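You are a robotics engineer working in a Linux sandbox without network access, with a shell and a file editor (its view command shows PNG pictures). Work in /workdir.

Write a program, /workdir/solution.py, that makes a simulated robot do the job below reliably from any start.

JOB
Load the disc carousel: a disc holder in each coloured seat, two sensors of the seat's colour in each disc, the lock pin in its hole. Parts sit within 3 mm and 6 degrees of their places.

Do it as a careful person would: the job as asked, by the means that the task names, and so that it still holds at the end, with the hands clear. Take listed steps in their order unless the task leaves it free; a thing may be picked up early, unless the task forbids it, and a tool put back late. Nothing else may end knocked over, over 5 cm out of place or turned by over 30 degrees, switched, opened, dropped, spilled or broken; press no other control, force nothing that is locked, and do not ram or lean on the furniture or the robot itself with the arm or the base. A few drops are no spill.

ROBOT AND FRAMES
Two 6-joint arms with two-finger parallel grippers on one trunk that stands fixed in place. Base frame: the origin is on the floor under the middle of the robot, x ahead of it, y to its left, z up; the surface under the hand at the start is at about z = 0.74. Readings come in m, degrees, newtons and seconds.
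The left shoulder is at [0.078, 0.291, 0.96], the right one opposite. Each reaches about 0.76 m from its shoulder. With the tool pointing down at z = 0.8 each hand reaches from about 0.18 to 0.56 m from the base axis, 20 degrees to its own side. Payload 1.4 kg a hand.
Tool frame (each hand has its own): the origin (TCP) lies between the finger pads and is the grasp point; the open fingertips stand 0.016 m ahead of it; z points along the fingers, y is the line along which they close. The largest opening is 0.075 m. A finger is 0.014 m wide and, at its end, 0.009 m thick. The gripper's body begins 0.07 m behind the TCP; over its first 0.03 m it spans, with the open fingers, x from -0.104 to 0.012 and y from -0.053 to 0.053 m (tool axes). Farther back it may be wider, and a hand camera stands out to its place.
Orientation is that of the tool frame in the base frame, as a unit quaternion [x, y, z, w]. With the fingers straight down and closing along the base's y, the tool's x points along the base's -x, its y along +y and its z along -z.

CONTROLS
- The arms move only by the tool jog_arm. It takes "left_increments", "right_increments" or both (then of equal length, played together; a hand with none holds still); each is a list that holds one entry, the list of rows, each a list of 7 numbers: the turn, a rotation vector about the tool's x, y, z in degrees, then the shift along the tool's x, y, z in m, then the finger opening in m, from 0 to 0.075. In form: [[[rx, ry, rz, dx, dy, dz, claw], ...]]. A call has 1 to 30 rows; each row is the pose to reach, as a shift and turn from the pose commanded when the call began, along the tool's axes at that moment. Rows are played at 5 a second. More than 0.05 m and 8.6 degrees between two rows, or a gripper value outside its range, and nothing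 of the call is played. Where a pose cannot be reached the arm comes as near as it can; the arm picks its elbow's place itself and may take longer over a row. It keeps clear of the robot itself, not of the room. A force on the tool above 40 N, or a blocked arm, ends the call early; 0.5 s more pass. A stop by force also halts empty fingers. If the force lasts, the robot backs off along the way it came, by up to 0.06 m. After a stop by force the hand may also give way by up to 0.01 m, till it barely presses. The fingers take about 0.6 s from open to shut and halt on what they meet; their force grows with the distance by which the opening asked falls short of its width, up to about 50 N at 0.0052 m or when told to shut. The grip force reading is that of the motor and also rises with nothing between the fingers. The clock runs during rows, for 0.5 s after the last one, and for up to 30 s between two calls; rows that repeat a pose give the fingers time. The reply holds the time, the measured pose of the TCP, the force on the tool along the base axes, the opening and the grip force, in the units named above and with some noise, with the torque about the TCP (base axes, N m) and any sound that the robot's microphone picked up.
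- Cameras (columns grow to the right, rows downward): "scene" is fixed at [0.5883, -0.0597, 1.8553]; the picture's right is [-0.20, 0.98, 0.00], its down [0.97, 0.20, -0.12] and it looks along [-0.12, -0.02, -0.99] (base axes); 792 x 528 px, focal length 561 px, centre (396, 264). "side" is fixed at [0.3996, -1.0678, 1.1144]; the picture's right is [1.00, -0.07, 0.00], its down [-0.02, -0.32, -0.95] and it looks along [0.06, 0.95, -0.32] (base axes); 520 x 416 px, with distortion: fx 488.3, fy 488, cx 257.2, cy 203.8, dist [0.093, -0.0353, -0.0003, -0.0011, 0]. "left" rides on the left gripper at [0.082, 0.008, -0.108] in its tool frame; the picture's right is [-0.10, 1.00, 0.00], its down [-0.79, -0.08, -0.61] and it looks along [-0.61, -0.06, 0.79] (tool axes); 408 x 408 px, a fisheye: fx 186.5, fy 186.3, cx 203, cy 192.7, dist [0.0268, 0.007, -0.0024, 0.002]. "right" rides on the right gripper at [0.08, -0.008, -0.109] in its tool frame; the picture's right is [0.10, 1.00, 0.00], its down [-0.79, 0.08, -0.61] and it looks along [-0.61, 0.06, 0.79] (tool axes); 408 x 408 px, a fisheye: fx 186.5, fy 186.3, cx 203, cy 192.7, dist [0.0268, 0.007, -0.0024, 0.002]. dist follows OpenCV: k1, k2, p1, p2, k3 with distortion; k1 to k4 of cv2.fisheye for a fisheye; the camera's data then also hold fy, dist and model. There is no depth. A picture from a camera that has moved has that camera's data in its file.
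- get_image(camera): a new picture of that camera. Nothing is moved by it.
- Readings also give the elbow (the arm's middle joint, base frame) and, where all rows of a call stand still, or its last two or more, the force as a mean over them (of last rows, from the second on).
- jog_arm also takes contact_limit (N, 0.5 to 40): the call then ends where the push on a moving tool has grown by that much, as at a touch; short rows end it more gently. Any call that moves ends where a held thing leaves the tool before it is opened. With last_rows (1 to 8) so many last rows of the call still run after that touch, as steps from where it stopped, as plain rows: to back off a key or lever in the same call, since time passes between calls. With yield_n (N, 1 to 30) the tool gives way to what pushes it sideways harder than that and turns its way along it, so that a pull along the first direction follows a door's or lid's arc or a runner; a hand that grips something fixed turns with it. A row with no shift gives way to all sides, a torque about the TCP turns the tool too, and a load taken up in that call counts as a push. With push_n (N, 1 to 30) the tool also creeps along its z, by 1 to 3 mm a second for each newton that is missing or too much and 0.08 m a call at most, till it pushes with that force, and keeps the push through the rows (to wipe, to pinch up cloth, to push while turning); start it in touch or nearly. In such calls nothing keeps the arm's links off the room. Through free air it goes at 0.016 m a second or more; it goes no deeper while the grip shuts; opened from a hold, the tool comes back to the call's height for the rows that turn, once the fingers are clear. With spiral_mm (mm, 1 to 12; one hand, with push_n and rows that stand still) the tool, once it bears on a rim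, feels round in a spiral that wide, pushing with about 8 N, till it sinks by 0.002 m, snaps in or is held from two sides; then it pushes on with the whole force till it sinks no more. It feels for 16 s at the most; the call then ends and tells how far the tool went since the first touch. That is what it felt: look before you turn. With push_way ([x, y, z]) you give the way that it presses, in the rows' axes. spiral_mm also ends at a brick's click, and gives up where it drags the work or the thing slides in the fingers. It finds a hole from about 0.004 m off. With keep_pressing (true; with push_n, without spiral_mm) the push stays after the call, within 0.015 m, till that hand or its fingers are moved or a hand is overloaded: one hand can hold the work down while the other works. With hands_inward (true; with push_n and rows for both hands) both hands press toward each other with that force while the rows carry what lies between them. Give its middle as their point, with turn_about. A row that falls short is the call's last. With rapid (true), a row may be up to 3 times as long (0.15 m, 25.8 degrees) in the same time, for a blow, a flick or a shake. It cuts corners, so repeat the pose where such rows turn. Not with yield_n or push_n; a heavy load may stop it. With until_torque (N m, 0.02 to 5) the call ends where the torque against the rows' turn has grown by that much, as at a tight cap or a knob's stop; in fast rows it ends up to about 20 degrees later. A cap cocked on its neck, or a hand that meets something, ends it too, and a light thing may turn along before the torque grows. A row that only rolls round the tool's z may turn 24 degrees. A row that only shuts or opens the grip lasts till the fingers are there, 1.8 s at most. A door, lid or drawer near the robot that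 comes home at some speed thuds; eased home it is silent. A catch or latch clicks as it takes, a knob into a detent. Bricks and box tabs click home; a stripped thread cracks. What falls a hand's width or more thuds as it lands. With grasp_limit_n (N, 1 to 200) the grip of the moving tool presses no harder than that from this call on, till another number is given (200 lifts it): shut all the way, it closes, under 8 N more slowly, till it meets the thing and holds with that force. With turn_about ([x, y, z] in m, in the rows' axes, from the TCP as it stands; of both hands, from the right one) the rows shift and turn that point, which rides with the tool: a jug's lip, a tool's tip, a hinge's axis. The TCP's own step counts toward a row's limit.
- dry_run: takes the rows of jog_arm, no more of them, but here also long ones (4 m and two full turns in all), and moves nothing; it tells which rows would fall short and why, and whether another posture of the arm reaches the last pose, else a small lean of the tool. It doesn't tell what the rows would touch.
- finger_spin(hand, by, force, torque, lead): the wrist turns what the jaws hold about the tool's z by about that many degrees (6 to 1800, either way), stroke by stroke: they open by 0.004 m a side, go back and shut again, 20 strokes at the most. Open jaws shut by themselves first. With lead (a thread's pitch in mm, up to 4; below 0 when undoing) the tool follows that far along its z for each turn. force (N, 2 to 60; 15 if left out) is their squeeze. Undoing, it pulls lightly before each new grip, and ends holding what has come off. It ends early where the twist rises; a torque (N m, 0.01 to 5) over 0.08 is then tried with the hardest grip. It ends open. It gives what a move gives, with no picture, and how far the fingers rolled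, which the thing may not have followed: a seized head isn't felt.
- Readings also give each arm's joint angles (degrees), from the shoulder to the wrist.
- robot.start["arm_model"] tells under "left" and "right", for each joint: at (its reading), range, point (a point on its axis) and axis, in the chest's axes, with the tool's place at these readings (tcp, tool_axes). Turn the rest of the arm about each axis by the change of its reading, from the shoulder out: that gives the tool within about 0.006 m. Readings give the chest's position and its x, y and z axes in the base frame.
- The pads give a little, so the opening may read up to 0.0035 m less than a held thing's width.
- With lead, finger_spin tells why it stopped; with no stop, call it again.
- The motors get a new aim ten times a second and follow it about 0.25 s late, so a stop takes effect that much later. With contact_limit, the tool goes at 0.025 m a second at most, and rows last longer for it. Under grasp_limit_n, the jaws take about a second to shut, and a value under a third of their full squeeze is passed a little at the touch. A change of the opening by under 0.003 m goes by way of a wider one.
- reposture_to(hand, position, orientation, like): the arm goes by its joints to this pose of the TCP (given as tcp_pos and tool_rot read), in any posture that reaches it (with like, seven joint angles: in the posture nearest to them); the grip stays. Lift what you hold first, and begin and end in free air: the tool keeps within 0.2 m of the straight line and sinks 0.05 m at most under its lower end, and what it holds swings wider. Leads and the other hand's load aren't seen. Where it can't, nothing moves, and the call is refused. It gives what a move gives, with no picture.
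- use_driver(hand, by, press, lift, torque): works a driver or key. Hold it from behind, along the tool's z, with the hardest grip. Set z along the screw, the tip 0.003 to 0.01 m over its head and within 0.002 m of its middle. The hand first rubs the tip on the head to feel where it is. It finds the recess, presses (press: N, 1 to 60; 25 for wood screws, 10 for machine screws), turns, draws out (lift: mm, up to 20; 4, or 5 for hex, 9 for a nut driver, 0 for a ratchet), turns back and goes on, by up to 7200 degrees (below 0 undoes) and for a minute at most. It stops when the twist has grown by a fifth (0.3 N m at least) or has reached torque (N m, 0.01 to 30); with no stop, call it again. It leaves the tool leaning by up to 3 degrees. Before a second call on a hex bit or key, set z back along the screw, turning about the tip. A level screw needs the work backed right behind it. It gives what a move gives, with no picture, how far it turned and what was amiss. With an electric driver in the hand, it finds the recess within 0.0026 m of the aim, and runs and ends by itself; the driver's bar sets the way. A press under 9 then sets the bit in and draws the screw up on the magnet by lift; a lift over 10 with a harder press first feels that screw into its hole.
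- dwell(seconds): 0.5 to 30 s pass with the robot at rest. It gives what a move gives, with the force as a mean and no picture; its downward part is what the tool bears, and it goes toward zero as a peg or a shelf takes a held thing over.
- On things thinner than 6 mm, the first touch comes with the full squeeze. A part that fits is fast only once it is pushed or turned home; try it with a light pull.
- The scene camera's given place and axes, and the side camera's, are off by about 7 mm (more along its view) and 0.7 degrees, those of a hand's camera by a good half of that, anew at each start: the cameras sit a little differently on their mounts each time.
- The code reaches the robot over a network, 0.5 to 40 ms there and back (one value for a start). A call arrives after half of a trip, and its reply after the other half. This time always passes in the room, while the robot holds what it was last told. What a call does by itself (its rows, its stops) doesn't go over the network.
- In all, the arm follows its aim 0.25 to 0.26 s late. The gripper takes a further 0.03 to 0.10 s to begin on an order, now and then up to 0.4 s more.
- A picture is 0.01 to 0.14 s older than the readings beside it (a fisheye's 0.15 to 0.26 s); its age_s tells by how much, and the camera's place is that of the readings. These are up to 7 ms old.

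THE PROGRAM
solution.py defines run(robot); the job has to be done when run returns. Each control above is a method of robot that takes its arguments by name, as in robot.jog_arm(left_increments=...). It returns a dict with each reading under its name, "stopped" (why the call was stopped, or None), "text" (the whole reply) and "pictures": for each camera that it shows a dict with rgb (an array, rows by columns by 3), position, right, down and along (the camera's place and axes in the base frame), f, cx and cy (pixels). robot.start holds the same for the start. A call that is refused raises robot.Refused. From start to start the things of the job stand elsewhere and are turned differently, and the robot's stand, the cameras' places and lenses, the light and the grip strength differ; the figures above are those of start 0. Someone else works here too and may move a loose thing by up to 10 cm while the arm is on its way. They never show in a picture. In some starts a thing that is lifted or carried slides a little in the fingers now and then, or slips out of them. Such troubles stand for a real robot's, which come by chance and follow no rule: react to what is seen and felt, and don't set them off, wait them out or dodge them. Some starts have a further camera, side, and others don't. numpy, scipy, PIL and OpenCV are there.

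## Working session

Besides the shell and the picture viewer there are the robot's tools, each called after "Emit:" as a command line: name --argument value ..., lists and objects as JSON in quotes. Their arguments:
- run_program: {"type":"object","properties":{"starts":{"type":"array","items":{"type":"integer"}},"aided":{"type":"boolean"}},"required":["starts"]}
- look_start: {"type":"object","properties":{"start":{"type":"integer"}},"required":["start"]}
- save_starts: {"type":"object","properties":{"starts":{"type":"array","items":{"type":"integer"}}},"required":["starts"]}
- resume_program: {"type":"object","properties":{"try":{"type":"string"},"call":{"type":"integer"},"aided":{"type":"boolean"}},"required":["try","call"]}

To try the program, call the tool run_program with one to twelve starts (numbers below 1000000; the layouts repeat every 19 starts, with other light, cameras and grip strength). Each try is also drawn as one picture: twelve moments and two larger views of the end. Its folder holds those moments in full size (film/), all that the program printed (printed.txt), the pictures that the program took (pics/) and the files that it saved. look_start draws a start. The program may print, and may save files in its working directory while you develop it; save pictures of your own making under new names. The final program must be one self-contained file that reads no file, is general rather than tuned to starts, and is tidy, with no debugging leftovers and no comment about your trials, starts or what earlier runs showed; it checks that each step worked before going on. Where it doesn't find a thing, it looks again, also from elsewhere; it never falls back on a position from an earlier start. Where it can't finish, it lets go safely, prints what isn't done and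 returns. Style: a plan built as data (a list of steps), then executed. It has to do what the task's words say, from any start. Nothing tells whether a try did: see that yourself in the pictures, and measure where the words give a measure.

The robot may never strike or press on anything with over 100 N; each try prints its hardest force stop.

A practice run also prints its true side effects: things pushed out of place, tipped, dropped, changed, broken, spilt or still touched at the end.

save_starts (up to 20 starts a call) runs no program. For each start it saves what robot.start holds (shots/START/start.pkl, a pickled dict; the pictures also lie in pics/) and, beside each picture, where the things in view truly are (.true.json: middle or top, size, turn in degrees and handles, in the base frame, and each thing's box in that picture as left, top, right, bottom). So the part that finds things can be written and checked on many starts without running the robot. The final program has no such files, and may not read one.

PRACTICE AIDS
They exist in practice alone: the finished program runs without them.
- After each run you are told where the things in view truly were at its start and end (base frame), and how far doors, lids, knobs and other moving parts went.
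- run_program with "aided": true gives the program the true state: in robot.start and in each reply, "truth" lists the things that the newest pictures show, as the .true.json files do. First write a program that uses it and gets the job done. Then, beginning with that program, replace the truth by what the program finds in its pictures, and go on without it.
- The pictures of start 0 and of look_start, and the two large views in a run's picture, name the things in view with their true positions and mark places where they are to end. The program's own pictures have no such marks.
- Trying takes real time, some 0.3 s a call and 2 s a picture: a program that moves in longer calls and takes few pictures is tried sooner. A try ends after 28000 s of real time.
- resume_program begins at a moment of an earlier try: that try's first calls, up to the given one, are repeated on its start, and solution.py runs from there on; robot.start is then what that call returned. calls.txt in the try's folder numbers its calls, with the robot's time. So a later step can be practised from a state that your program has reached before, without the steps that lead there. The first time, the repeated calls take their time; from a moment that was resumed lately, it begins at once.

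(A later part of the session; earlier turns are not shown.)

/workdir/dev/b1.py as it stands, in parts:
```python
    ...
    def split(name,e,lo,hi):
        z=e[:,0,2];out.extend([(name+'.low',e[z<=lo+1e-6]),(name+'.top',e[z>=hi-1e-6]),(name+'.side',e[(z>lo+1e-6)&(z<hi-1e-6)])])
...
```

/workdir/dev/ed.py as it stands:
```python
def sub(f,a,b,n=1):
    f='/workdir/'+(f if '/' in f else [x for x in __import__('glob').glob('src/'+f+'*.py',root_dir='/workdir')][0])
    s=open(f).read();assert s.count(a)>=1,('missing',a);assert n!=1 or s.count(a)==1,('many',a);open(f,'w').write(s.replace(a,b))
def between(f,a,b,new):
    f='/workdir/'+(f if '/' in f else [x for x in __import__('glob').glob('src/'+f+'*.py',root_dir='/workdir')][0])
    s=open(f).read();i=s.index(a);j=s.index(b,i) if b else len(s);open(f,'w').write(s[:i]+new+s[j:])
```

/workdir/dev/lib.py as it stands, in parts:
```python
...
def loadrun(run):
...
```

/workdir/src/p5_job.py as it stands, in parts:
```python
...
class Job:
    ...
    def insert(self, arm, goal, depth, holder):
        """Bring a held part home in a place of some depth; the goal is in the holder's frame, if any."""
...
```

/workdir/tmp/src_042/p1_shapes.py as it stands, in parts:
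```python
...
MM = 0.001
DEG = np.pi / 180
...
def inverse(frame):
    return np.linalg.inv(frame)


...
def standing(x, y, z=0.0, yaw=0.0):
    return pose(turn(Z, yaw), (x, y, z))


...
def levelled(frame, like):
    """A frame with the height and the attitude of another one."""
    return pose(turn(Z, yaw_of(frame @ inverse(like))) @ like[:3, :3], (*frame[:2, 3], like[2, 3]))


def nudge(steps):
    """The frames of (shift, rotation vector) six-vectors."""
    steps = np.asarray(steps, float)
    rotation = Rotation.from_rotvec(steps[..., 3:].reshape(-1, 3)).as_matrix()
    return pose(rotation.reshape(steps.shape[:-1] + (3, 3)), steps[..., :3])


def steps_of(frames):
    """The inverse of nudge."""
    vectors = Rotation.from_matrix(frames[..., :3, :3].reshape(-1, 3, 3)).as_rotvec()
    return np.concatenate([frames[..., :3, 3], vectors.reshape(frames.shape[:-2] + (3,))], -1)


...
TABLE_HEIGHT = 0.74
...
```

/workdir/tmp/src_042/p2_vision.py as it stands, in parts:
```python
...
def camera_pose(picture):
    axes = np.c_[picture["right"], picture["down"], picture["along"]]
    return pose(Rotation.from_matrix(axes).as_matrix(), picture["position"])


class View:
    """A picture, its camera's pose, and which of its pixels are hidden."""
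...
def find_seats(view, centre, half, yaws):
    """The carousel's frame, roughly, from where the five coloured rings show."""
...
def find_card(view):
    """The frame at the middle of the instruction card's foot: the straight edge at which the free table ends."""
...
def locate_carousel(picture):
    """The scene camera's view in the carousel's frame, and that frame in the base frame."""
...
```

```bash
cd /workdir; for s in 104 107; do echo == $s; n=$(grep -n "doesn't sit" runs/042_start$s/log.txt | head -1 | cut -d: -f1); sed -n "$((n-24)),$((n+8))p" runs/042_start$s/log.txt | cut -c1-170; done; echo; for s in 99; do grep -E "TAKE|DRAG|DOWN|HUNT|TROUBLE|GAVE|RECOG" runs/042_start$s/log.txt | grep -B1 -A3 -E "TROUBLE" | cut -c1-200; done
```

```text
== 104
 583   held off [0.1 -0.0 -1.5][0.0 0.0 0.0]
 584   line z [76.5] miss [-3.6 -0.2 -8.4] F [-0.1, -1.6, -3.0]
 584  PUT [32.9 99.9 57.0]
 589   look r True 59 0.95 tip moved [1.4 -0.6 -0.2] q [35, 55, 56, 34, 66, -29]
 589     refit red 30/58 [-0.1 -0.0 0.3][0.0 0.0 0.0] at [32.8 100.8 89.2] -107.7
 589     refit red 30/58 [-0.0 -0.0 0.2][0.0 0.0 0.0] at [32.8 100.8 89.2] -107.7
 589     refit black 11/16 [-0.1 0.1 -0.0][0.0 0.0 0.0] at [28.8 87.4 46.0] 72.2
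 590   line z [114.5] miss [-0.1 0.5 4.2] F [-0.2, 0.2, 1.3]
 592   look r True 58 0.97 tip moved [-0.8 -0.0 -1.4] q [35, 56, 59, 31, 66, -29]
 592     refit red 30/58 [-0.0 -0.0 0.0][-0.0 -0.0 0.0] at [31.9 100.3 74.9] -107.7
 592     refit red 30/58 [0.0 0.0 -0.0][-0.0 -0.0 0.0] at [31.9 100.3 74.8] -107.7
 592     refit black 9/16 [-0.1 -0.0 -0.0][0.0 0.0 0.0] at [28.8 87.3 46.0] 72.2
 596   settle True 4 [-2.6 -0.8 8.9] -> [0.3 -0.3 2.7][-0.3 0.2 -0.4]
 597   dip [6.2] moved [-1.7 -1.0 -3.1] F [4.6, 2.3, -0.2]
 598   press [9.0 0.0] moved [-0.9 -0.8 -7.9] F [-1.6, -0.3, 1.6]
 600   look r True 55 0.87 tip moved [0.0 0.3 -0.0] q [35, 57, 60, 29, 67, -29]
 600     refit red 25/58 [0.3 0.0 -1.1][-0.0 0.0 0.0] at [31.0 98.1 56.5] -108.1
 600     refit red 25/58 [0.3 0.0 -1.1][-0.0 0.0 0.0] at [30.9 98.1 56.5] -108.1
 600     refit black 8/16 [-0.1 -0.0 -0.0][0.0 0.0 0.0] at [28.8 87.1 46.0] 72.2
 601   grip [41.1 40.9] 0.0
 602   line z [135.1] miss [-1.4 -1.1 -4.8] F [-0.7, -1.0, -1.0]
 604   look r True 58 1.0 tip moved [-0.1 -0.2 0.6] q [35, 55, 56, 35, 67, -29]
 604     refit red 33/33 [0.8 0.0 -0.0][0.0 0.0 0.2] at [30.7 97.3 57.0] -107.9
 604   NOT SITS red off [-2.7 1.2 -0.0][0.0 0.0 -0.1]
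 604 TROUBLE the part doesn't sit in its place
 611   look l True 142 1.0 tip moved [-1.3 0.6 -3.1] q [27, 59, 35, 64, 89, -2]
 615   look l True 149 0.99 tip moved [0.4 -0.2 -0.2] q [31, 60, 34, 66, 87, 40]
 619   look l True 152 0.98 tip moved [-0.6 0.1 -2.3] q [23, 59, 36, 64, 91, -43]
 619  RECOGNISE red sensor in the outer slot True [-0.3 1.3 0.1][-0.3 -0.1 0.9] 150 153
 619  HUNT [28.0 90.9 130.9] ['red'] found []
 619 STEP yellow sensor in the inner slot loose 3
 621  TAKE right yel[-159.9 -317.3 29.0]129/0.89  tilt 16 w [10.6] pad [0.0 0.0 27.6] skew [0. 0.] cost 1.0 last True
 625   look r True 42 0.65 tip moved [-0.8 0.0 -0.3] q [-6, 10, 133, 31, 81, -46]
== 107
 586     refit red 58/58 [-0.0 -0.2 -0.0][0.0 0.0 -0.3] at [62.1 -300.0 -0.0] 74.6
 587   grip [0.0 24.3] 54.3
 587   held off [-0.0 0.0 -0.3][0.0 -0.0 0.0]
 588   line z [77.5] miss [-2.1 0.9 -3.4] F [0.0, -1.0, -1.7]
 588  PUT [32.4 100.7 57.0]
 593   look r True 59 0.95 tip moved [0.2 -0.3 0.1] q [36, 62, 36, 51, 70, -32]
 593     refit red 46/58 [0.0 0.0 0.0][0.0 0.0 0.0] at [32.3 102.0 100.9] 72.6
 593     refit black 16/17 [-0.1 -0.2 -0.0][0.0 0.0 0.0] at [28.7 88.1 46.0] 72.7
 594   line z [114.5] miss [-0.4 0.7 0.9] F [0.7, 0.5, 1.6]
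 596   look r True 64 0.96 tip moved [-0.5 -0.0 0.0] q [36, 63, 41, 47, 70, -32]
 596     refit red 49/58 [-0.0 -0.0 -0.0][0.0 0.0 -0.0] at [31.8 101.1 72.9] 72.7
 596     refit black 16/17 [-0.2 -0.1 -0.0][0.0 0.0 0.0] at [28.7 87.9 46.0] 72.7
 597   settle True 1 [-2.1 -0.4 7.0] -> [-0.5 0.0 4.6][-0.5 -0.1 0.5]
 598   dip [8.1] moved [-2.0 -1.6 -5.5] F [-1.6, -0.8, 0.8]
 599   press [9.0 0.0] moved [0.3 1.1 -8.5] F [2.2, 0.5, 2.2]
 601   look r True 63 0.97 tip moved [0.4 -0.1 -0.3] q [37, 64, 44, 44, 70, -32]
 601     refit red 27/58 [-0.0 -0.0 -0.1][-0.0 0.0 -0.0] at [31.8 100.7 56.2] 73.3
 601     refit red 28/58 [-0.0 0.0 -0.1][-0.0 0.0 -0.0] at [31.8 100.7 56.1] 73.3
 601     refit black 7/17 [0.0 0.0 0.0][0.0 0.0 0.0] at [28.7 87.9 46.0] 72.7
 602   grip [41.1 41.1] 0.0
 603   line z [132.5] miss [-1.9 -2.0 -7.4] F [-6.3, -4.4, -1.5]
 605   look r True 68 0.96 tip moved [-0.6 0.1 0.3] q [36, 63, 38, 51, 70, -33]
 605     refit red 35/35 [-2.9 0.1 -0.0][0.0 0.0 -0.4] at [30.8 98.0 57.0] 73.0
 605   NOT SITS red off [-2.8 1.0 -0.0][0.0 0.0 0.2]
 605 TROUBLE the part doesn't sit in its place
 612   look l True 120 0.95 tip moved [0.1 0.8 -0.0] q [26, 60, 29, 68, 86, -4]
 616   look l True 128 0.9 tip moved [0.6 -0.2 0.1] q [29, 60, 35, 65, 85, 39]
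 620   look l True 166 1.01 tip moved [-0.6 -0.5 -0.5] q [22, 61, 32, 68, 89, -45]
 620  RECOGNISE red sensor in the outer slot True [-1.7 1.2 0.5][-0.3 -0.5 0.2] 150 153
 620  HUNT [26.7 92.9 125.5] ['red'] found []
 620 STEP yellow sensor in the inner slot loose 3
 622  TAKE right yel[-139.1 -135.0 29.0]151/0.93  tilt 0 w [25.1] pad [0.0 0.0 32.0] skew [0. 0.] cost 1.0 last True
 626   look r True 145 1.02 tip moved [-0.3 -0.4 -0.2] q [22, 27, 108, 48, 90, 49]

  59  TAKE right bla[17.7 261.4 10.8]-156/0.84  tilt 0 w [58.0] pad [0.0 0.0 18.0] skew [0. 0.] cost 3.8 last True
  64 TROUBLE the part isn't where it was
  79  RECOGNISE disc holder in the purple seat False [-1.2 0.2 0.0][0.0 0.0 5.3] 28 96
  79  HUNT [16.0 262.6 77.4] ['black'] found ['bla[-3.8 347.4 10.8]-159/0.83']
  81  TAKE right bla[156.7 60.3 10.8]-18/0.81  tilt 16 w [58.0] pad [0.0 0.0 22.6] skew [0. 0.] cost 6.0 last True
--
 148  TAKE left bla[-124.9 429.3 10.8]-117/0.58  tilt 0 w [58.0] pad [0.0 0.0 18.0] skew [0. 0.] cost 3.8 last True
 163 TROUBLE the left arm was stopped: stopped in row 2 (left hand): the held thing left the tool; the commanded pose is now the measured one
 175  RECOGNISE disc holder in the yellow seat False [-0.2 0.1 -0.0][0.0 0.0 -0.2] 116 127
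 175  HUNT [-125.7 428.8 65.5] ['black'] found ['bla[-128.9 427.1 10.8]-119/0.85']
 175  TAKE left bla[-3.8 347.4 10.8]-159/0.83  tilt 0 w [58.0] pad [0.0 0.0 18.0] skew [0. 0.] cost 3.8 last True
--
 256  DOWN bla[-105.0 195.0 10.8]0/0.00 tilt 0
 258 TROUBLE the left arm was stopped: stopped in row 27 (left hand): the held thing left the tool; the commanded pose is now the measured one
 270  HUNT [-108.3 197.2 163.4] ['black'] found ['bla[-107.3 197.1 10.8]4/0.86']
 272  TAKE right bla[-107.3 197.1 10.8]4/0.86  tilt 0 w [58.0] pad [0.0 0.0 18.0] skew [0. 0.] cost 3.8 last True
 305  TAKE right gre[-122.6 -433.3 29.0]15/0.81  tilt 0 w [10.6] pad [0.0 0.0 26.0] skew [0. 0.] cost 0.4 last True
```

Emit:
run_program --starts '[110,112,113,114,115,116,117,118,119,120,121,122]'

```text
start 110: the program ran to its end; ended at 1042 s after 760 calls; force stops 0; side effects: none; picture: runs/043_start110/film.png
truly, at the start (base frame, m): disc holder middle [0.311, 0.047, 0.75], turned 41.0 degrees; green-top sensor middle [0.248, -0.244, 0.758], turned 143.0 degrees; green-top sensor middle [0.492, -0.408, 0.758], turned -157.0 degrees; disc holder middle [0.569, 0.16, 0.75], turned -154.0 degrees; blue-top sensor middle [0.445, -0.253, 0.758], turned 175.0 degrees; blue-top sensor middle [0.536, -0.475, 0.758], turned 148.0 degrees; disc holder middle [0.429, 0.101, 0.75], turned 76.0 degrees; purple-top sensor middle [0.603, -0.356, 0.758], turned -174.0 degrees; purple-top sensor middle [0.457, -0.455, 0.758], turned -77.0 degrees; disc holder middle [0.396, 0.267, 0.75], turned 80.0 degrees; red-top sensor middle [0.226, -0.38, 0.758], turned -22.0 degrees; red-top sensor middle [0.318, -0.256, 0.758], turned -30.0 degrees; disc holder middle [0.53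, -0.039, 0.75], turned -36.0 degrees; yellow-top sensor middle [0.52, -0.517, 0.758], turned -39.0 degrees; yellow-top sensor middle [0.231, -0.077, 0.758], turned 154.0 degrees; lock pin middle [0.501, -0.236, 0.763], turned 111.0 degrees
truly, at the end (base frame, m): disc holder middle [0.47, -0.12, 0.796], turned 92.0 degrees; green-top sensor middle [0.295, -0.181, 0.815], turned 126.0 degrees; green-top sensor middle [0.316, -0.166, 0.815], turned -54.0 degrees; disc holder middle [0.307, -0.173, 0.796], turned -54.0 degrees; blue-top sensor middle [0.413, -0.22, 0.815], turned -161.0 degrees; blue-top sensor middle [0.404, -0.196, 0.815], turned -161.0 degrees; disc holder middle [0.306, -0.067, 0.796], turned -125.0 degrees; purple-top sensor middle [0.486, -0.119, 0.815], turned -88.0 degrees; purple-top sensor middle [0.459, -0.12, 0.815], turned 93.0 degrees; disc holder middle [0.407, -0.034, 0.796], turned 162.0 degrees; red-top sensor middle [0.404, -0.044, 0.815], turned -17.0 degrees; red-top sensor middle [0.411, -0.02, 0.815], turned 163.0 degrees; disc holder middle [0.407, -0.206, 0.796], turned 18.0 degrees; yellow-top sensor middle [0.315, -0.073, 0.815], turned 55.0 degrees; yellow-top sensor middle [0.294, -0.057, 0.815], turned -126.0 degrees; lock pin middle [0.264, -0.12, 0.785], turned -160.0 degrees
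The carousel is loaded and locked.
real 1176 in calls 1088 calls 761

start 112: the program ran to its end; ended at 988 s after 683 calls; force stops 0; side effects: none; picture: runs/043_start112/film.png
truly, at the start (base frame, m): disc holder middle [0.48, 0.286, 0.75], turned -26.0 degrees; green-top sensor middle [0.497, -0.217, 0.758], turned 159.0 degrees; green-top sensor middle [0.418, -0.64, 0.758], turned 163.0 degrees; disc holder middle [0.293, 0.066, 0.75], turned -69.0 degrees; blue-top sensor middle [0.478, -0.459, 0.758], turned -100.0 degrees; blue-top sensor middle [0.281, -0.238, 0.758], turned -119.0 degrees; disc holder middle [0.372, 0.344, 0.75], turned -129.0 degrees; purple-top sensor middle [0.371, -0.59, 0.758], turned 49.0 degrees; purple-top sensor middle [0.45, -0.514, 0.758], turned -152.0 degrees; disc holder middle [0.348, 0.162, 0.75], turned -29.0 degrees; red-top sensor middle [0.224, 0.052, 0.758], turned -114.0 degrees; red-top sensor middle [0.237, -0.272, 0.758], turned 163.0 degrees; disc holder middle [0.462, 0.155, 0.75], turned 170.0 degrees; yellow-top sensor middle [0.235, -0.443, 0.758], turned -62.0 degrees; yellow-top sensor middle [0.427, -0.26, 0.758], turned 156.0 degrees; lock pin middle [0.563, -0.266, 0.763], turned -27.0 degrees
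truly, at the end (base frame, m): disc holder middle [0.409, -0.034, 0.796], turned 160.0 degrees; green-top sensor middle [0.294, -0.181, 0.815], turned -55.0 degrees; green-top sensor middle [0.316, -0.167, 0.815], turned -56.0 degrees; disc holder middle [0.47, -0.12, 0.796], turned 90.0 degrees; blue-top sensor middle [0.404, -0.194, 0.815], turned -163.0 degrees; blue-top sensor middle [0.411, -0.219, 0.815], turned 17.0 degrees; disc holder middle [0.306, -0.067, 0.796], turned -126.0 degrees; purple-top sensor middle [0.459, -0.12, 0.815], turned -90.0 degrees; purple-top sensor middle [0.485, -0.12, 0.815], turned -89.0 degrees; disc holder middle [0.407, -0.205, 0.796], turned 18.0 degrees; red-top sensor middle [0.414, -0.02, 0.815], turned -20.0 degrees; red-top sensor middle [0.406, -0.044, 0.815], turned 160.0 degrees; disc holder middle [0.307, -0.173, 0.796], turned -55.0 degrees; yellow-top sensor middle [0.315, -0.073, 0.815], turned 55.0 degrees; yellow-top sensor middle [0.294, -0.058, 0.815], turned 54.0 degrees; lock pin middle [0.264, -0.12, 0.785], turned 17.0 degrees
The carousel is loaded and locked.
real 1101 in calls 1027 calls 684

start 113: the program ran to its end; ended at 1061 s after 764 calls; force stops 0; side effects: none; picture: runs/043_start113/film.png
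truly, at the start (base frame, m): disc holder middle [0.308, 0.08, 0.75], turned -113.0 degrees; green-top sensor middle [0.218, -0.375, 0.758], turned 10.0 degrees; green-top sensor middle [0.468, -0.481, 0.758], turned -57.0 degrees; disc holder middle [0.428, 0.069, 0.75], turned -135.0 degrees; blue-top sensor middle [0.522, -0.475, 0.758], turned 51.0 degrees; blue-top sensor middle [0.443, -0.27, 0.758], turned -22.0 degrees; disc holder middle [0.216, 0.03, 0.75], turned 177.0 degrees; purple-top sensor middle [0.328, -0.271, 0.758], turned -131.0 degrees; purple-top sensor middle [0.517, -0.404, 0.758], turned -164.0 degrees; disc holder middle [0.348, 0.255, 0.75], turned 77.0 degrees; red-top sensor middle [0.282, -0.263, 0.758], turned -116.0 degrees; red-top sensor middle [0.224, -0.495, 0.758], turned 8.0 degrees; disc holder middle [0.238, 0.19, 0.75], turned 17.0 degrees; yellow-top sensor middle [0.388, -0.649, 0.758], turned -43.0 degrees; yellow-top sensor middle [0.206, -0.235, 0.758], turned -151.0 degrees; lock pin middle [0.528, -0.238, 0.763], turned -117.0 degrees
truly, at the end (base frame, m): disc holder middle [0.47, -0.12, 0.796], turned 91.0 degrees; green-top sensor middle [0.295, -0.181, 0.815], turned -54.0 degrees; green-top sensor middle [0.315, -0.167, 0.815], turned -54.0 degrees; disc holder middle [0.306, -0.173, 0.796], turned -54.0 degrees; blue-top sensor middle [0.404, -0.195, 0.815], turned -163.0 degrees; blue-top sensor middle [0.412, -0.22, 0.815], turned 18.0 degrees; disc holder middle [0.407, -0.206, 0.796], turned 17.0 degrees; purple-top sensor middle [0.484, -0.12, 0.815], turned -90.0 degrees; purple-top sensor middle [0.458, -0.12, 0.815], turned -89.0 degrees; disc holder middle [0.307, -0.067, 0.796], turned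 -125.0 degrees; red-top sensor middle [0.412, -0.02, 0.815], turned 161.0 degrees; red-top sensor middle [0.404, -0.044, 0.815], turned -17.0 degrees; disc holder middle [0.407, -0.034, 0.796], turned 162.0 degrees; yellow-top sensor middle [0.316, -0.074, 0.815], turned 56.0 degrees; yellow-top sensor middle [0.295, -0.059, 0.815], turned 53.0 degrees; lock pin middle [0.264, -0.12, 0.785], turned -57.0 degrees
The carousel is loaded and locked.
real 1179 in calls 1106 calls 765

start 114: the program ran to its end; ended at 1039 s after 746 calls; force stops 0; side effects: none; picture: runs/043_start114/film.png
truly, at the start (base frame, m): disc holder middle [0.4, 0.18, 0.75], turned 104.0 degrees; green-top sensor middle [0.673, -0.194, 0.758], turned -121.0 degrees; green-top sensor middle [0.59, -0.457, 0.758], turned 131.0 degrees; disc holder middle [0.365, 0.068, 0.75], turned -58.0 degrees; blue-top sensor middle [0.652, -0.051, 0.758], turned 102.0 degrees; blue-top sensor middle [0.325, -0.481, 0.758], turned 67.0 degrees; disc holder middle [0.447, 0.285, 0.75], turned -76.0 degrees; purple-top sensor middle [0.431, -0.261, 0.758], turned -131.0 degrees; purple-top sensor middle [0.437, -0.589, 0.758], turned -29.0 degrees; disc holder middle [0.635, 0.056, 0.75], turned 93.0 degrees; red-top sensor middle [0.354, -0.26, 0.758], turned -22.0 degrees; red-top sensor middle [0.335, -0.546, 0.758], turned 58.0 degrees; disc holder middle [0.482, 0.073, 0.75], turned 17.0 degrees; yellow-top sensor middle [0.486, -0.598, 0.758], turned -72.0 degrees; yellow-top sensor middle [0.324, -0.363, 0.758], turned 8.0 degrees; lock pin middle [0.672, -0.33, 0.763], turned -100.0 degrees
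truly, at the end (base frame, m): disc holder middle [0.57, -0.12, 0.796], turned 90.0 degrees; green-top sensor middle [0.394, -0.182, 0.815], turned 126.0 degrees; green-top sensor middle [0.415, -0.166, 0.815], turned 126.0 degrees; disc holder middle [0.507, -0.034, 0.796], turned 162.0 degrees; blue-top sensor middle [0.513, -0.221, 0.815], turned 18.0 degrees; blue-top sensor middle [0.504, -0.196, 0.815], turned 18.0 degrees; disc holder middle [0.406, -0.067, 0.796], turned -127.0 degrees; purple-top sensor middle [0.585, -0.12, 0.815], turned 90.0 degrees; purple-top sensor middle [0.558, -0.121, 0.815], turned -90.0 degrees; disc holder middle [0.507, -0.206, 0.796], turned 19.0 degrees; red-top sensor middle [0.511, -0.02, 0.815], turned -19.0 degrees; red-top sensor middle [0.503, -0.045, 0.815], turned -18.0 degrees; disc holder middle [0.406, -0.173, 0.796], turned -54.0 degrees; yellow-top sensor middle [0.395, -0.058, 0.815], turned 53.0 degrees; yellow-top sensor middle [0.415, -0.074, 0.815], turned 54.0 degrees; lock pin middle [0.364, -0.12, 0.785], turned -104.0 degrees
The carousel is loaded and locked.
real 1147 in calls 1077 calls 747

start 115: the program ran to its end; ended at 1046 s after 730 calls; force stops 0; side effects: none; picture: runs/043_start115/film.png
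truly, at the start (base frame, m): disc holder middle [0.222, 0.139, 0.75], turned -22.0 degrees; green-top sensor middle [0.215, 0.043, 0.758], turned 64.0 degrees; green-top sensor middle [0.533, -0.242, 0.758], turned 37.0 degrees; disc holder middle [0.284, 0.264, 0.75], turned 155.0 degrees; blue-top sensor middle [0.404, 0.133, 0.758], turned -76.0 degrees; blue-top sensor middle [0.237, -0.422, 0.758], turned 51.0 degrees; disc holder middle [0.34, 0.151, 0.75], turned 19.0 degrees; purple-top sensor middle [0.237, -0.225, 0.758], turned -161.0 degrees; purple-top sensor middle [0.343, -0.486, 0.758], turned -40.0 degrees; disc holder middle [0.418, 0.393, 0.75], turned 80.0 degrees; red-top sensor middle [0.225, -0.132, 0.758], turned 42.0 degrees; red-top sensor middle [0.484, -0.175, 0.758], turned -108.0 degrees; disc holder middle [0.546, 0.121, 0.75], turned 114.0 degrees; yellow-top sensor middle [0.322, -0.159, 0.758], turned -88.0 degrees; yellow-top sensor middle [0.29, -0.152, 0.758], turned 108.0 degrees; lock pin middle [0.525, -0.14, 0.763], turned -158.0 degrees
truly, at the end (base frame, m): disc holder middle [0.307, 0.033, 0.796], turned -125.0 degrees; green-top sensor middle [0.295, -0.082, 0.815], turned -55.0 degrees; green-top sensor middle [0.316, -0.066, 0.815], turned 126.0 degrees; disc holder middle [0.47, -0.02, 0.796], turned 90.0 degrees; blue-top sensor middle [0.412, -0.12, 0.815], turned 18.0 degrees; blue-top sensor middle [0.404, -0.094, 0.815], turned 18.0 degrees; disc holder middle [0.408, -0.105, 0.796], turned 19.0 degrees; purple-top sensor middle [0.485, -0.02, 0.815], turned -91.0 degrees; purple-top sensor middle [0.458, -0.021, 0.815], turned 90.0 degrees; disc holder middle [0.408, 0.067, 0.796], turned 162.0 degrees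; red-top sensor middle [0.412, 0.081, 0.815], turned 162.0 degrees; red-top sensor middle [0.404, 0.056, 0.815], turned 161.0 degrees; disc holder middle [0.307, -0.073, 0.796], turned -54.0 degrees; yellow-top sensor middle [0.315, 0.026, 0.815], turned 56.0 degrees; yellow-top sensor middle [0.295, 0.042, 0.815], turned -125.0 degrees; lock pin middle [0.264, -0.02, 0.785], turned -94.0 degrees
the part isn't where it was
The carousel is loaded and locked.
real 1166 in calls 1086 calls 731

start 116: the program ran to its end; ended at 921 s after 647 calls; force stops 0; side effects: none; picture: runs/043_start116/film.png
truly, at the start (base frame, m): disc holder middle [0.608, 0.067, 0.75], turned -32.0 degrees; green-top sensor middle [0.302, -0.5, 0.758], turned -155.0 degrees; green-top sensor middle [0.278, -0.297, 0.758], turned 38.0 degrees; disc holder middle [0.435, 0.401, 0.75], turned -157.0 degrees; blue-top sensor middle [0.594, -0.292, 0.758], turned -134.0 degrees; blue-top sensor middle [0.468, -0.499, 0.758], turned -170.0 degrees; disc holder middle [0.354, 0.228, 0.75], turned 6.0 degrees; purple-top sensor middle [0.484, -0.313, 0.758], turned 120.0 degrees; purple-top sensor middle [0.503, -0.379, 0.758], turned -176.0 degrees; disc holder middle [0.605, 0.205, 0.75], turned 164.0 degrees; red-top sensor middle [0.522, -0.177, 0.758], turned 143.0 degrees; red-top sensor middle [0.289, -0.444, 0.758], turned 108.0 degrees; disc holder middle [0.473, 0.179, 0.75], turned 102.0 degrees; yellow-top sensor middle [0.619, -0.084, 0.758], turned 163.0 degrees; yellow-top sensor middle [0.273, -0.18, 0.758], turned -57.0 degrees; lock pin middle [0.297, -0.133, 0.763], turned 135.0 degrees
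truly, at the end (base frame, m): disc holder middle [0.457, -0.106, 0.796], turned 18.0 degrees; green-top sensor middle [0.365, -0.066, 0.815], turned -54.0 degrees; green-top sensor middle [0.344, -0.081, 0.815], turned 128.0 degrees; disc holder middle [0.458, 0.067, 0.796], turned 162.0 degrees; blue-top sensor middle [0.462, -0.119, 0.815], turned -163.0 degrees; blue-top sensor middle [0.453, -0.096, 0.815], turned -163.0 degrees; disc holder middle [0.357, 0.033, 0.796], turned -126.0 degrees; purple-top sensor middle [0.534, -0.02, 0.815], turned 90.0 degrees; purple-top sensor middle [0.508, -0.02, 0.815], turned -90.0 degrees; disc holder middle [0.52, -0.02, 0.796], turned 90.0 degrees; red-top sensor middle [0.461, 0.08, 0.815], turned 163.0 degrees; red-top sensor middle [0.454, 0.057, 0.815], turned -17.0 degrees; disc holder middle [0.356, -0.073, 0.796], turned -54.0 degrees; yellow-top sensor middle [0.344, 0.042, 0.815], turned -126.0 degrees; yellow-top sensor middle [0.365, 0.027, 0.815], turned 54.0 degrees; lock pin middle [0.314, -0.02, 0.785], turned 150.0 degrees
The carousel is loaded and locked.
real 1032 in calls 977 calls 648

start 117: the program ran to its end; ended at 994 s after 713 calls; force stops 0; side effects: none; picture: runs/043_start117/film.png
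truly, at the start (base frame, m): disc holder middle [0.228, 0.121, 0.75], turned -164.0 degrees; green-top sensor middle [0.473, -0.239, 0.758], turned 171.0 degrees; green-top sensor middle [0.23, -0.255, 0.758], turned -41.0 degrees; disc holder middle [0.437, 0.27, 0.75], turned 17.0 degrees; blue-top sensor middle [0.321, -0.216, 0.758], turned -37.0 degrees; blue-top sensor middle [0.523, -0.374, 0.758], turned 26.0 degrees; disc holder middle [0.409, 0.12, 0.75], turned -84.0 degrees; purple-top sensor middle [0.467, -0.352, 0.758], turned 29.0 degrees; purple-top sensor middle [0.248, -0.185, 0.758], turned 104.0 degrees; disc holder middle [0.348, 0.315, 0.75], turned -100.0 degrees; red-top sensor middle [0.481, -0.442, 0.758], turned 51.0 degrees; red-top sensor middle [0.221, -0.321, 0.758], turned 54.0 degrees; disc holder middle [0.496, 0.07, 0.75], turned -13.0 degrees; yellow-top sensor middle [0.303, -0.542, 0.758], turned -147.0 degrees; yellow-top sensor middle [0.229, -0.394, 0.758], turned -56.0 degrees; lock pin middle [0.424, -0.54, 0.763], turned -150.0 degrees
truly, at the end (base frame, m): disc holder middle [0.407, -0.156, 0.796], turned 18.0 degrees; green-top sensor middle [0.316, -0.115, 0.815], turned -54.0 degrees; green-top sensor middle [0.294, -0.132, 0.815], turned -55.0 degrees; disc holder middle [0.47, -0.069, 0.796], turned 90.0 degrees; blue-top sensor middle [0.412, -0.17, 0.815], turned 19.0 degrees; blue-top sensor middle [0.405, -0.146, 0.815], turned 18.0 degrees; disc holder middle [0.307, -0.018, 0.796], turned -126.0 degrees; purple-top sensor middle [0.484, -0.069, 0.815], turned 91.0 degrees; purple-top sensor middle [0.459, -0.069, 0.815], turned -89.0 degrees; disc holder middle [0.408, 0.016, 0.796], turned 162.0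 degrees; red-top sensor middle [0.403, 0.006, 0.815], turned -18.0 degrees; red-top sensor middle [0.412, 0.03, 0.815], turned 162.0 degrees; disc holder middle [0.306, -0.123, 0.796], turned -54.0 degrees; yellow-top sensor middle [0.315, -0.024, 0.815], turned -126.0 degrees; yellow-top sensor middle [0.295, -0.009, 0.815], turned 54.0 degrees; lock pin middle [0.264, -0.07, 0.785], turned -74.0 degrees
the part isn't where it was
The carousel is loaded and locked.
real 1143 in calls 1074 calls 714

start 118: the program ran to its end; ended at 981 s after 692 calls; force stops 0; side effects: none; picture: runs/043_start118/film.png
truly, at the start (base frame, m): disc holder middle [0.535, -0.109, 0.75], turned 72.0 degrees; green-top sensor middle [0.257, -0.601, 0.758], turned -77.0 degrees; green-top sensor middle [0.46, -0.454, 0.758], turned -81.0 degrees; disc holder middle [0.49, 0.143, 0.75], turned 91.0 degrees; blue-top sensor middle [0.253, -0.283, 0.758], turned -77.0 degrees; blue-top sensor middle [0.444, -0.51, 0.758], turned 53.0 degrees; disc holder middle [0.255, 0.26, 0.75], turned -27.0 degrees; purple-top sensor middle [0.442, -0.596, 0.758], turned 71.0 degrees; purple-top sensor middle [0.476, -0.301, 0.758], turned -152.0 degrees; disc holder middle [0.4, 0.093, 0.75], turned -66.0 degrees; red-top sensor middle [0.537, -0.373, 0.758], turned 53.0 degrees; red-top sensor middle [0.512, -0.477, 0.758], turned -64.0 degrees; disc holder middle [0.53, 0.039, 0.75], turned -127.0 degrees; yellow-top sensor middle [0.209, -0.457, 0.758], turned -125.0 degrees; yellow-top sensor middle [0.216, -0.158, 0.758], turned -79.0 degrees; lock pin middle [0.536, -0.27, 0.763], turned -166.0 degrees
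truly, at the end (base frame, m): disc holder middle [0.408, -0.256, 0.796], turned 18.0 degrees; green-top sensor middle [0.315, -0.217, 0.815], turned 127.0 degrees; green-top sensor middle [0.295, -0.232, 0.815], turned -53.0 degrees; disc holder middle [0.407, -0.084, 0.796], turned 161.0 degrees; blue-top sensor middle [0.412, -0.27, 0.815], turned -162.0 degrees; blue-top sensor middle [0.404, -0.245, 0.815], turned -163.0 degrees; disc holder middle [0.307, -0.117, 0.796], turned -126.0 degrees; purple-top sensor middle [0.458, -0.17, 0.815], turned -90.0 degrees; purple-top sensor middle [0.484, -0.169, 0.815], turned -89.0 degrees; disc holder middle [0.47, -0.17, 0.796], turned 90.0 degrees; red-top sensor middle [0.404, -0.094, 0.815], turned -18.0 degrees; red-top sensor middle [0.412, -0.07, 0.815], turned -20.0 degrees; disc holder middle [0.306, -0.223, 0.796], turned -54.0 degrees; yellow-top sensor middle [0.316, -0.124, 0.815], turned 54.0 degrees; yellow-top sensor middle [0.295, -0.109, 0.815], turned 53.0 degrees; lock pin middle [0.264, -0.17, 0.785], turned -106.0 degrees
the part isn't where it was
The carousel is loaded and locked.
real 1087 in calls 1017 calls 693

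start 119: the program ran to its end; ended at 961 s after 709 calls; force stops 0; side effects: none; picture: runs/043_start119/film.png
truly, at the start (base frame, m): disc holder middle [0.585, 0.099, 0.75], turned -106.0 degrees; green-top sensor middle [0.333, -0.241, 0.758], turned -55.0 degrees; green-top sensor middle [0.497, -0.494, 0.758], turned -42.0 degrees; disc holder middle [0.569, 0.192, 0.75], turned -56.0 degrees; blue-top sensor middle [0.324, -0.592, 0.758], turned 56.0 degrees; blue-top sensor middle [0.269, -0.354, 0.758], turned -83.0 degrees; disc holder middle [0.263, -0.113, 0.75], turned 112.0 degrees; purple-top sensor middle [0.607, -0.456, 0.758], turned -131.0 degrees; purple-top sensor middle [0.438, -0.589, 0.758], turned 95.0 degrees; disc holder middle [0.443, 0.271, 0.75], turned -83.0 degrees; red-top sensor middle [0.309, -0.006, 0.758], turned -147.0 degrees; red-top sensor middle [0.56, -0.531, 0.758], turned -139.0 degrees; disc holder middle [0.394, 0.037, 0.75], turned 86.0 degrees; yellow-top sensor middle [0.617, -0.103, 0.758], turned 9.0 degrees; yellow-top sensor middle [0.586, -0.273, 0.758], turned -71.0 degrees; lock pin middle [0.576, -0.328, 0.763], turned -22.0 degrees
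truly, at the end (base frame, m): disc holder middle [0.357, -0.173, 0.796], turned -54.0 degrees; green-top sensor middle [0.345, -0.181, 0.815], turned 127.0 degrees; green-top sensor middle [0.366, -0.167, 0.815], turned 127.0 degrees; disc holder middle [0.356, -0.067, 0.796], turned -126.0 degrees; blue-top sensor middle [0.453, -0.195, 0.815], turned -163.0 degrees; blue-top sensor middle [0.462, -0.22, 0.815], turned -161.0 degrees; disc holder middle [0.457, -0.206, 0.796], turned 18.0 degrees; purple-top sensor middle [0.534, -0.121, 0.815], turned -90.0 degrees; purple-top sensor middle [0.508, -0.12, 0.815], turned 90.0 degrees; disc holder middle [0.457, -0.034, 0.796], turned 163.0 degrees; red-top sensor middle [0.454, -0.045, 0.815], turned 164.0 degrees; red-top sensor middle [0.461, -0.02, 0.815], turned -17.0 degrees; disc holder middle [0.519, -0.12, 0.796], turned 90.0 degrees; yellow-top sensor middle [0.345, -0.058, 0.815], turned 52.0 degrees; yellow-top sensor middle [0.366, -0.074, 0.815], turned -126.0 degrees; lock pin middle [0.314, -0.12, 0.785], turned 84.0 degrees
The carousel is loaded and locked.
real 1110 in calls 1049 calls 710

start 120: the program ran to its end; ended at 1048 s after 742 calls; force stops 0; side effects: none; picture: runs/043_start120/film.png
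truly, at the start (base frame, m): disc holder middle [0.276, 0.209, 0.75], turned -144.0 degrees; green-top sensor middle [0.542, -0.364, 0.758], turned -123.0 degrees; green-top sensor middle [0.288, -0.533, 0.758], turned -33.0 degrees; disc holder middle [0.408, 0.16, 0.75], turned -14.0 degrees; blue-top sensor middle [0.551, -0.31, 0.758], turned -84.0 degrees; blue-top sensor middle [0.289, -0.189, 0.758], turned 93.0 degrees; disc holder middle [0.358, 0.388, 0.75], turned -72.0 degrees; purple-top sensor middle [0.233, -0.46, 0.758], turned -144.0 degrees; purple-top sensor middle [0.499, -0.434, 0.758], turned 172.0 degrees; disc holder middle [0.5, 0.238, 0.75], turned -51.0 degrees; red-top sensor middle [0.22, -0.376, 0.758], turned 105.0 degrees; red-top sensor middle [0.227, -0.249, 0.758], turned 104.0 degrees; disc holder middle [0.511, 0.065, 0.75], turned 109.0 degrees; yellow-top sensor middle [0.225, -0.319, 0.758], turned -145.0 degrees; yellow-top sensor middle [0.485, -0.242, 0.758], turned 167.0 degrees; lock pin middle [0.537, -0.2, 0.763], turned 107.0 degrees
truly, at the end (base frame, m): disc holder middle [0.471, -0.07, 0.796], turned 89.0 degrees; green-top sensor middle [0.295, -0.131, 0.815], turned -55.0 degrees; green-top sensor middle [0.316, -0.117, 0.815], turned 124.0 degrees; disc holder middle [0.306, -0.123, 0.796], turned -55.0 degrees; blue-top sensor middle [0.404, -0.145, 0.815], turned -161.0 degrees; blue-top sensor middle [0.413, -0.17, 0.815], turned 18.0 degrees; disc holder middle [0.306, -0.017, 0.796], turned -126.0 degrees; purple-top sensor middle [0.486, -0.071, 0.815], turned -91.0 degrees; purple-top sensor middle [0.46, -0.07, 0.815], turned -91.0 degrees; disc holder middle [0.408, 0.017, 0.796], turned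 162.0 degrees; red-top sensor middle [0.413, 0.031, 0.815], turned 162.0 degrees; red-top sensor middle [0.405, 0.006, 0.815], turned 162.0 degrees; disc holder middle [0.408, -0.156, 0.796], turned 18.0 degrees; yellow-top sensor middle [0.315, -0.023, 0.815], turned -125.0 degrees; yellow-top sensor middle [0.294, -0.007, 0.815], turned 54.0 degrees; lock pin middle [0.264, -0.07, 0.785], turned -30.0 degrees
The carousel is loaded and locked.
real 1155 in calls 1086 calls 743

start 121: the program ran to its end; ended at 1016 s after 741 calls; force stops 0; side effects: none; picture: runs/043_start121/film.png
truly, at the start (base frame, m): disc holder middle [0.34, 0.032, 0.75], turned -28.0 degrees; green-top sensor middle [0.222, -0.279, 0.758], turned 30.0 degrees; green-top sensor middle [0.472, -0.509, 0.758], turned -61.0 degrees; disc holder middle [0.555, 0.162, 0.75], turned -115.0 degrees; blue-top sensor middle [0.498, -0.268, 0.758], turned 57.0 degrees; blue-top sensor middle [0.227, -0.355, 0.758], turned 126.0 degrees; disc holder middle [0.541, -0.132, 0.75], turned -54.0 degrees; purple-top sensor middle [0.227, -0.519, 0.758], turned 28.0 degrees; purple-top sensor middle [0.304, -0.657, 0.758], turned -3.0 degrees; disc holder middle [0.237, 0.113, 0.75], turned 160.0 degrees; red-top sensor middle [0.523, -0.591, 0.758], turned -104.0 degrees; red-top sensor middle [0.327, -0.319, 0.758], turned -163.0 degrees; disc holder middle [0.45, -0.016, 0.75], turned -114.0 degrees; yellow-top sensor middle [0.274, -0.277, 0.758], turned 154.0 degrees; yellow-top sensor middle [0.326, -0.398, 0.758], turned -165.0 degrees; lock pin middle [0.564, -0.375, 0.763], turned -50.0 degrees
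truly, at the end (base frame, m): disc holder middle [0.408, -0.085, 0.796], turned 162.0 degrees; green-top sensor middle [0.295, -0.232, 0.815], turned 128.0 degrees; green-top sensor middle [0.315, -0.216, 0.815], turned 128.0 degrees; disc holder middle [0.306, -0.223, 0.796], turned -53.0 degrees; blue-top sensor middle [0.413, -0.271, 0.815], turned 19.0 degrees; blue-top sensor middle [0.405, -0.245, 0.815], turned -163.0 degrees; disc holder middle [0.408, -0.256, 0.796], turned 17.0 degrees; purple-top sensor middle [0.485, -0.17, 0.815], turned 91.0 degrees; purple-top sensor middle [0.459, -0.17, 0.815], turned -90.0 degrees; disc holder middle [0.47, -0.17, 0.796], turned 90.0 degrees; red-top sensor middle [0.405, -0.096, 0.815], turned -19.0 degrees; red-top sensor middle [0.413, -0.071, 0.815], turned -18.0 degrees; disc holder middle [0.307, -0.118, 0.796], turned -125.0 degrees; yellow-top sensor middle [0.295, -0.109, 0.815], turned 54.0 degrees; yellow-top sensor middle [0.317, -0.125, 0.815], turned -125.0 degrees; lock pin middle [0.264, -0.17, 0.785], turned 86.0 degrees
the part isn't where it was
The carousel is loaded and locked.
real 1187 in calls 1109 calls 742

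start 122: the program ran to its end; ended at 1034 s after 733 calls; force stops 0; side effects: none; picture: runs/043_start122/film.png
truly, at the start (base frame, m): disc holder middle [0.247, 0.044, 0.75], turned 167.0 degrees; green-top sensor middle [0.223, -0.305, 0.758], turned 80.0 degrees; green-top sensor middle [0.266, -0.222, 0.758], turned -15.0 degrees; disc holder middle [0.239, 0.202, 0.75], turned -82.0 degrees; blue-top sensor middle [0.525, -0.287, 0.758], turned -88.0 degrees; blue-top sensor middle [0.539, -0.399, 0.758], turned 160.0 degrees; disc holder middle [0.349, 0.119, 0.75], turned -58.0 degrees; purple-top sensor middle [0.428, -0.223, 0.758], turned -11.0 degrees; purple-top sensor middle [0.49, -0.198, 0.758], turned -16.0 degrees; disc holder middle [0.502, 0.2, 0.75], turned -119.0 degrees; red-top sensor middle [0.199, -0.108, 0.758], turned -59.0 degrees; red-top sensor middle [0.427, -0.584, 0.758], turned 114.0 degrees; disc holder middle [0.438, 0.352, 0.75], turned 129.0 degrees; yellow-top sensor middle [0.519, -0.005, 0.758], turned 54.0 degrees; yellow-top sensor middle [0.244, -0.414, 0.758], turned 115.0 degrees; lock pin middle [0.221, -0.243, 0.763], turned -179.0 degrees
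truly, at the end (base frame, m): disc holder middle [0.407, -0.155, 0.796], turned 17.0 degrees; green-top sensor middle [0.294, -0.132, 0.815], turned -54.0 degrees; green-top sensor middle [0.316, -0.116, 0.815], turned 126.0 degrees; disc holder middle [0.306, -0.017, 0.796], turned -126.0 degrees; blue-top sensor middle [0.404, -0.144, 0.815], turned -162.0 degrees; blue-top sensor middle [0.411, -0.169, 0.815], turned -162.0 degrees; disc holder middle [0.306, -0.123, 0.796], turned -54.0 degrees; purple-top sensor middle [0.485, -0.069, 0.815], turned -90.0 degrees; purple-top sensor middle [0.458, -0.069, 0.815], turned 89.0 degrees; disc holder middle [0.407, 0.016, 0.796], turned 160.0 degrees; red-top sensor middle [0.403, 0.005, 0.815], turned -19.0 degrees; red-top sensor middle [0.412, 0.03, 0.815], turned 160.0 degrees; disc holder middle [0.47, -0.07, 0.796], turned 91.0 degrees; yellow-top sensor middle [0.294, -0.008, 0.815], turned -127.0 degrees; yellow-top sensor middle [0.315, -0.024, 0.815], turned 54.0 degrees; lock pin middle [0.264, -0.07, 0.785], turned -90.0 degrees
the part isn't where it was
the part stands otherwise than planned
The carousel is loaded and locked.
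real 1188 in calls 1113 calls 734
```

```bash
cd /workdir; cat > tmp/e3.py <<'E'
import sys;sys.path.insert(0,'/workdir/dev')
from ed import *
between('p2','def locate_carousel(picture):',None,'''def locate_carousel(picture, tilt=0.0):
    """A picture's view in the carousel's frame, and that frame in the base frame; its camera may be off by a tilt."""
    table = standing(0, 0, TABLE_HEIGHT)
    view = View(picture, inverse(table) @ camera_pose(picture))
    rough = find_seats(view, (0.42, 0.0), (0.36, 0.5), np.arange(-180, 180, 3) * DEG)
    relative = inverse(view.frame) @ rough
    sight = (view, view.hidden, lambda steps: relative @ nudge(steps), seat_edges)
    fit = fit_edges([sight], np.array([6 * MM, 6 * MM, tilt / 4, tilt, tilt, 3 * DEG]), (4, 3, 2, 2))
    view.frame = inverse(relative @ nudge(fit.steps))
    return (view, levelled(table @ rough @ nudge(fit.steps), table)) if fit.matched > 120 else None
''')
E
python3 tmp/e3.py; cat > dev/hc.py <<'E'
from lib import *
LAST=[];_fe=fit_edges
def fit_edges(*a,**k):
    r=_fe(*a,**k);LAST[:]=[r];return r
import lib;lib.fit_edges=fit_edges
for run in sorted(glob.glob('/workdir/runs/04[23]_start*')):
    LOG,NOTES,V=loadrun('runs/'+run.split('/')[-1])
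    p=[dict(l[2]['pictures']['scene']) for l in LOG[1:] if l[0]=='get_image' and l[1]['camera']=='scene'][0]
    p['rgb']=cv2.imdecode(p['rgb'],1);view,C=locate_carousel(p);out=[run[-7:],LAST[0].matched,round(LAST[0].share,2)];card=find_card(view)
    for side in('left','right'):
        v=V[min(i for i in V if V[i].side==side)]
        r=locate_carousel(v.lens,4*DEG);f=LAST[0]
        if r is None: out.append(f'| {side} none {f.matched}');continue
        c=find_card(v);e=steps_of(inverse(C)@r[1]);d=steps_of(inverse(card)@c)
        out.append(f'| {f.matched} {f.share:.2f} off {e[0]*1000:.0f} {e[1]*1000:.0f} {e[5]/DEG:.1f} card {d[0]*1000:.0f} {d[1]*1000:.0f} {d[5]/DEG:.1f}')
    print(*out)
E
OMP_NUM_THREADS=1 python3 dev/hc.py
```

```text
tart100 470 0.98 | 426 0.84 off 23 -19 1.9 card 3 -0 -0.4 | 428 0.83 off 22 13 1.5 card 3 -38 0.4
tart101 486 1.0 | 414 0.82 off 7 -31 0.5 card -1 12 -0.4 | 494 0.97 off -12 -19 2.4 card -2 0 0.0
tart102 484 1.0 | 460 0.91 off -14 -4 2.4 card 2 -0 0.0 | 423 0.86 off -21 -15 -1.0 card -72 -144 2.0
tart104 480 1.0 | 460 0.90 off 12 -15 -1.4 card 3 -1 0.4 | 479 0.93 off 7 -25 1.2 card 2 -85 0.8
tart105 481 1.0 | 428 0.84 off 0 -11 -0.3 card 4 -0 0.0 | 450 0.89 off -4 8 -0.3 card 4 -116 0.8
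tart106 354 0.9 | 479 0.94 off -14 -8 2.0 card 4 52 -0.0 | 455 0.89 off -12 1 -1.7 card 2 -32 0.8
tart107 488 1.0 | 479 0.94 off -6 -21 -3.1 card 2 61 -0.0 | 438 0.85 off 13 -16 1.5 card 3 -2 0.4
tart108 474 0.98 | 429 0.84 off 5 6 4.7 card 2 214 -0.0 | 469 0.92 off 5 -8 -3.8 card 1 2 1.2
tart109 488 1.0 | 454 0.89 off -2 -14 -2.4 card -1 2 0.4 | 480 0.94 off 11 16 0.9 card -3 -227 -0.4
start97 476 0.99 | 487 0.95 off -9 -19 -2.4 card 9 274 -4.0 | 468 0.92 off -2 15 -0.2 card -30 -77 17.6
start98 444 0.96 | 414 0.82 off -3 -20 -0.4 card 151 343 -14.8 | 463 0.91 off -6 3 -2.0 card 5 -1 0.4
start99 478 0.99 | 457 0.91 off -22 -20 1.3 card -1 0 -0.8 | 451 0.92 off -16 7 -1.0 card -4 -130 -0.8
tart110 491 0.99 | 437 0.86 off 4 -7 1.9 card 2 2 -0.4 | 413 0.84 off 1 10 -3.1 card -178 -427 -30.4
tart112 448 0.93 | 437 0.86 off -18 15 -1.6 card 2 -2 -0.0 | 419 0.84 off -25 -5 -1.8 card -6 -232 -2.4
tart113 370 1.0 | 453 0.90 off 8 9 4.1 card 1 -2 -0.4 | 412 0.84 off 1 -2 -0.9 card 7 -334 1.2
tart114 498 1.0 | 430 0.85 off 10 -18 2.4 card 0 -6 -0.0 | 434 0.85 off 0 -17 1.1 card -2 -24 -0.0
tart115 484 1.0 | 453 0.89 off -22 9 0.4 card 4 72 -0.4 | 490 0.96 off -20 -2 2.7 card 4 -1 0.4
tart116 468 1.0 | 468 0.92 off -26 -33 -2.8 card -2 -0 0.0 | 475 0.94 off -13 -4 -0.9 card 2 -124 0.8
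tart117 476 0.98 | 412 0.81 off 6 -22 -0.6 card 154 338 -15.2 | 489 0.96 off 2 0 -1.9 card 6 -4 -0.0
tart118 484 0.97 | 451 0.89 off -22 -19 1.8 card -3 0 -0.8 | 444 0.90 off -26 6 -0.9 card -4 -100 -0.0
tart119 482 1.0 | 434 0.86 off 0 -24 1.5 card 3 -6 -0.4 | 428 0.84 off 1 10 1.1 card 4 -4 0.0
tart120 500 1.0 | 412 0.82 off 11 -33 -0.3 card 2 2 0.0 | 469 0.92 off -2 -17 2.7 card -0 0 0.4
tart121 344 0.77 | 468 0.93 off -7 3 2.5 card -4 1 0.0 | 433 0.88 off -17 -12 -0.5 card -83 230 0.0
tart122 330 0.69 | 411 0.81 off 17 -15 0.6 card 2 176 -0.0 | 422 0.83 off 10 -21 -1.9 card 0 -180 1.2
```

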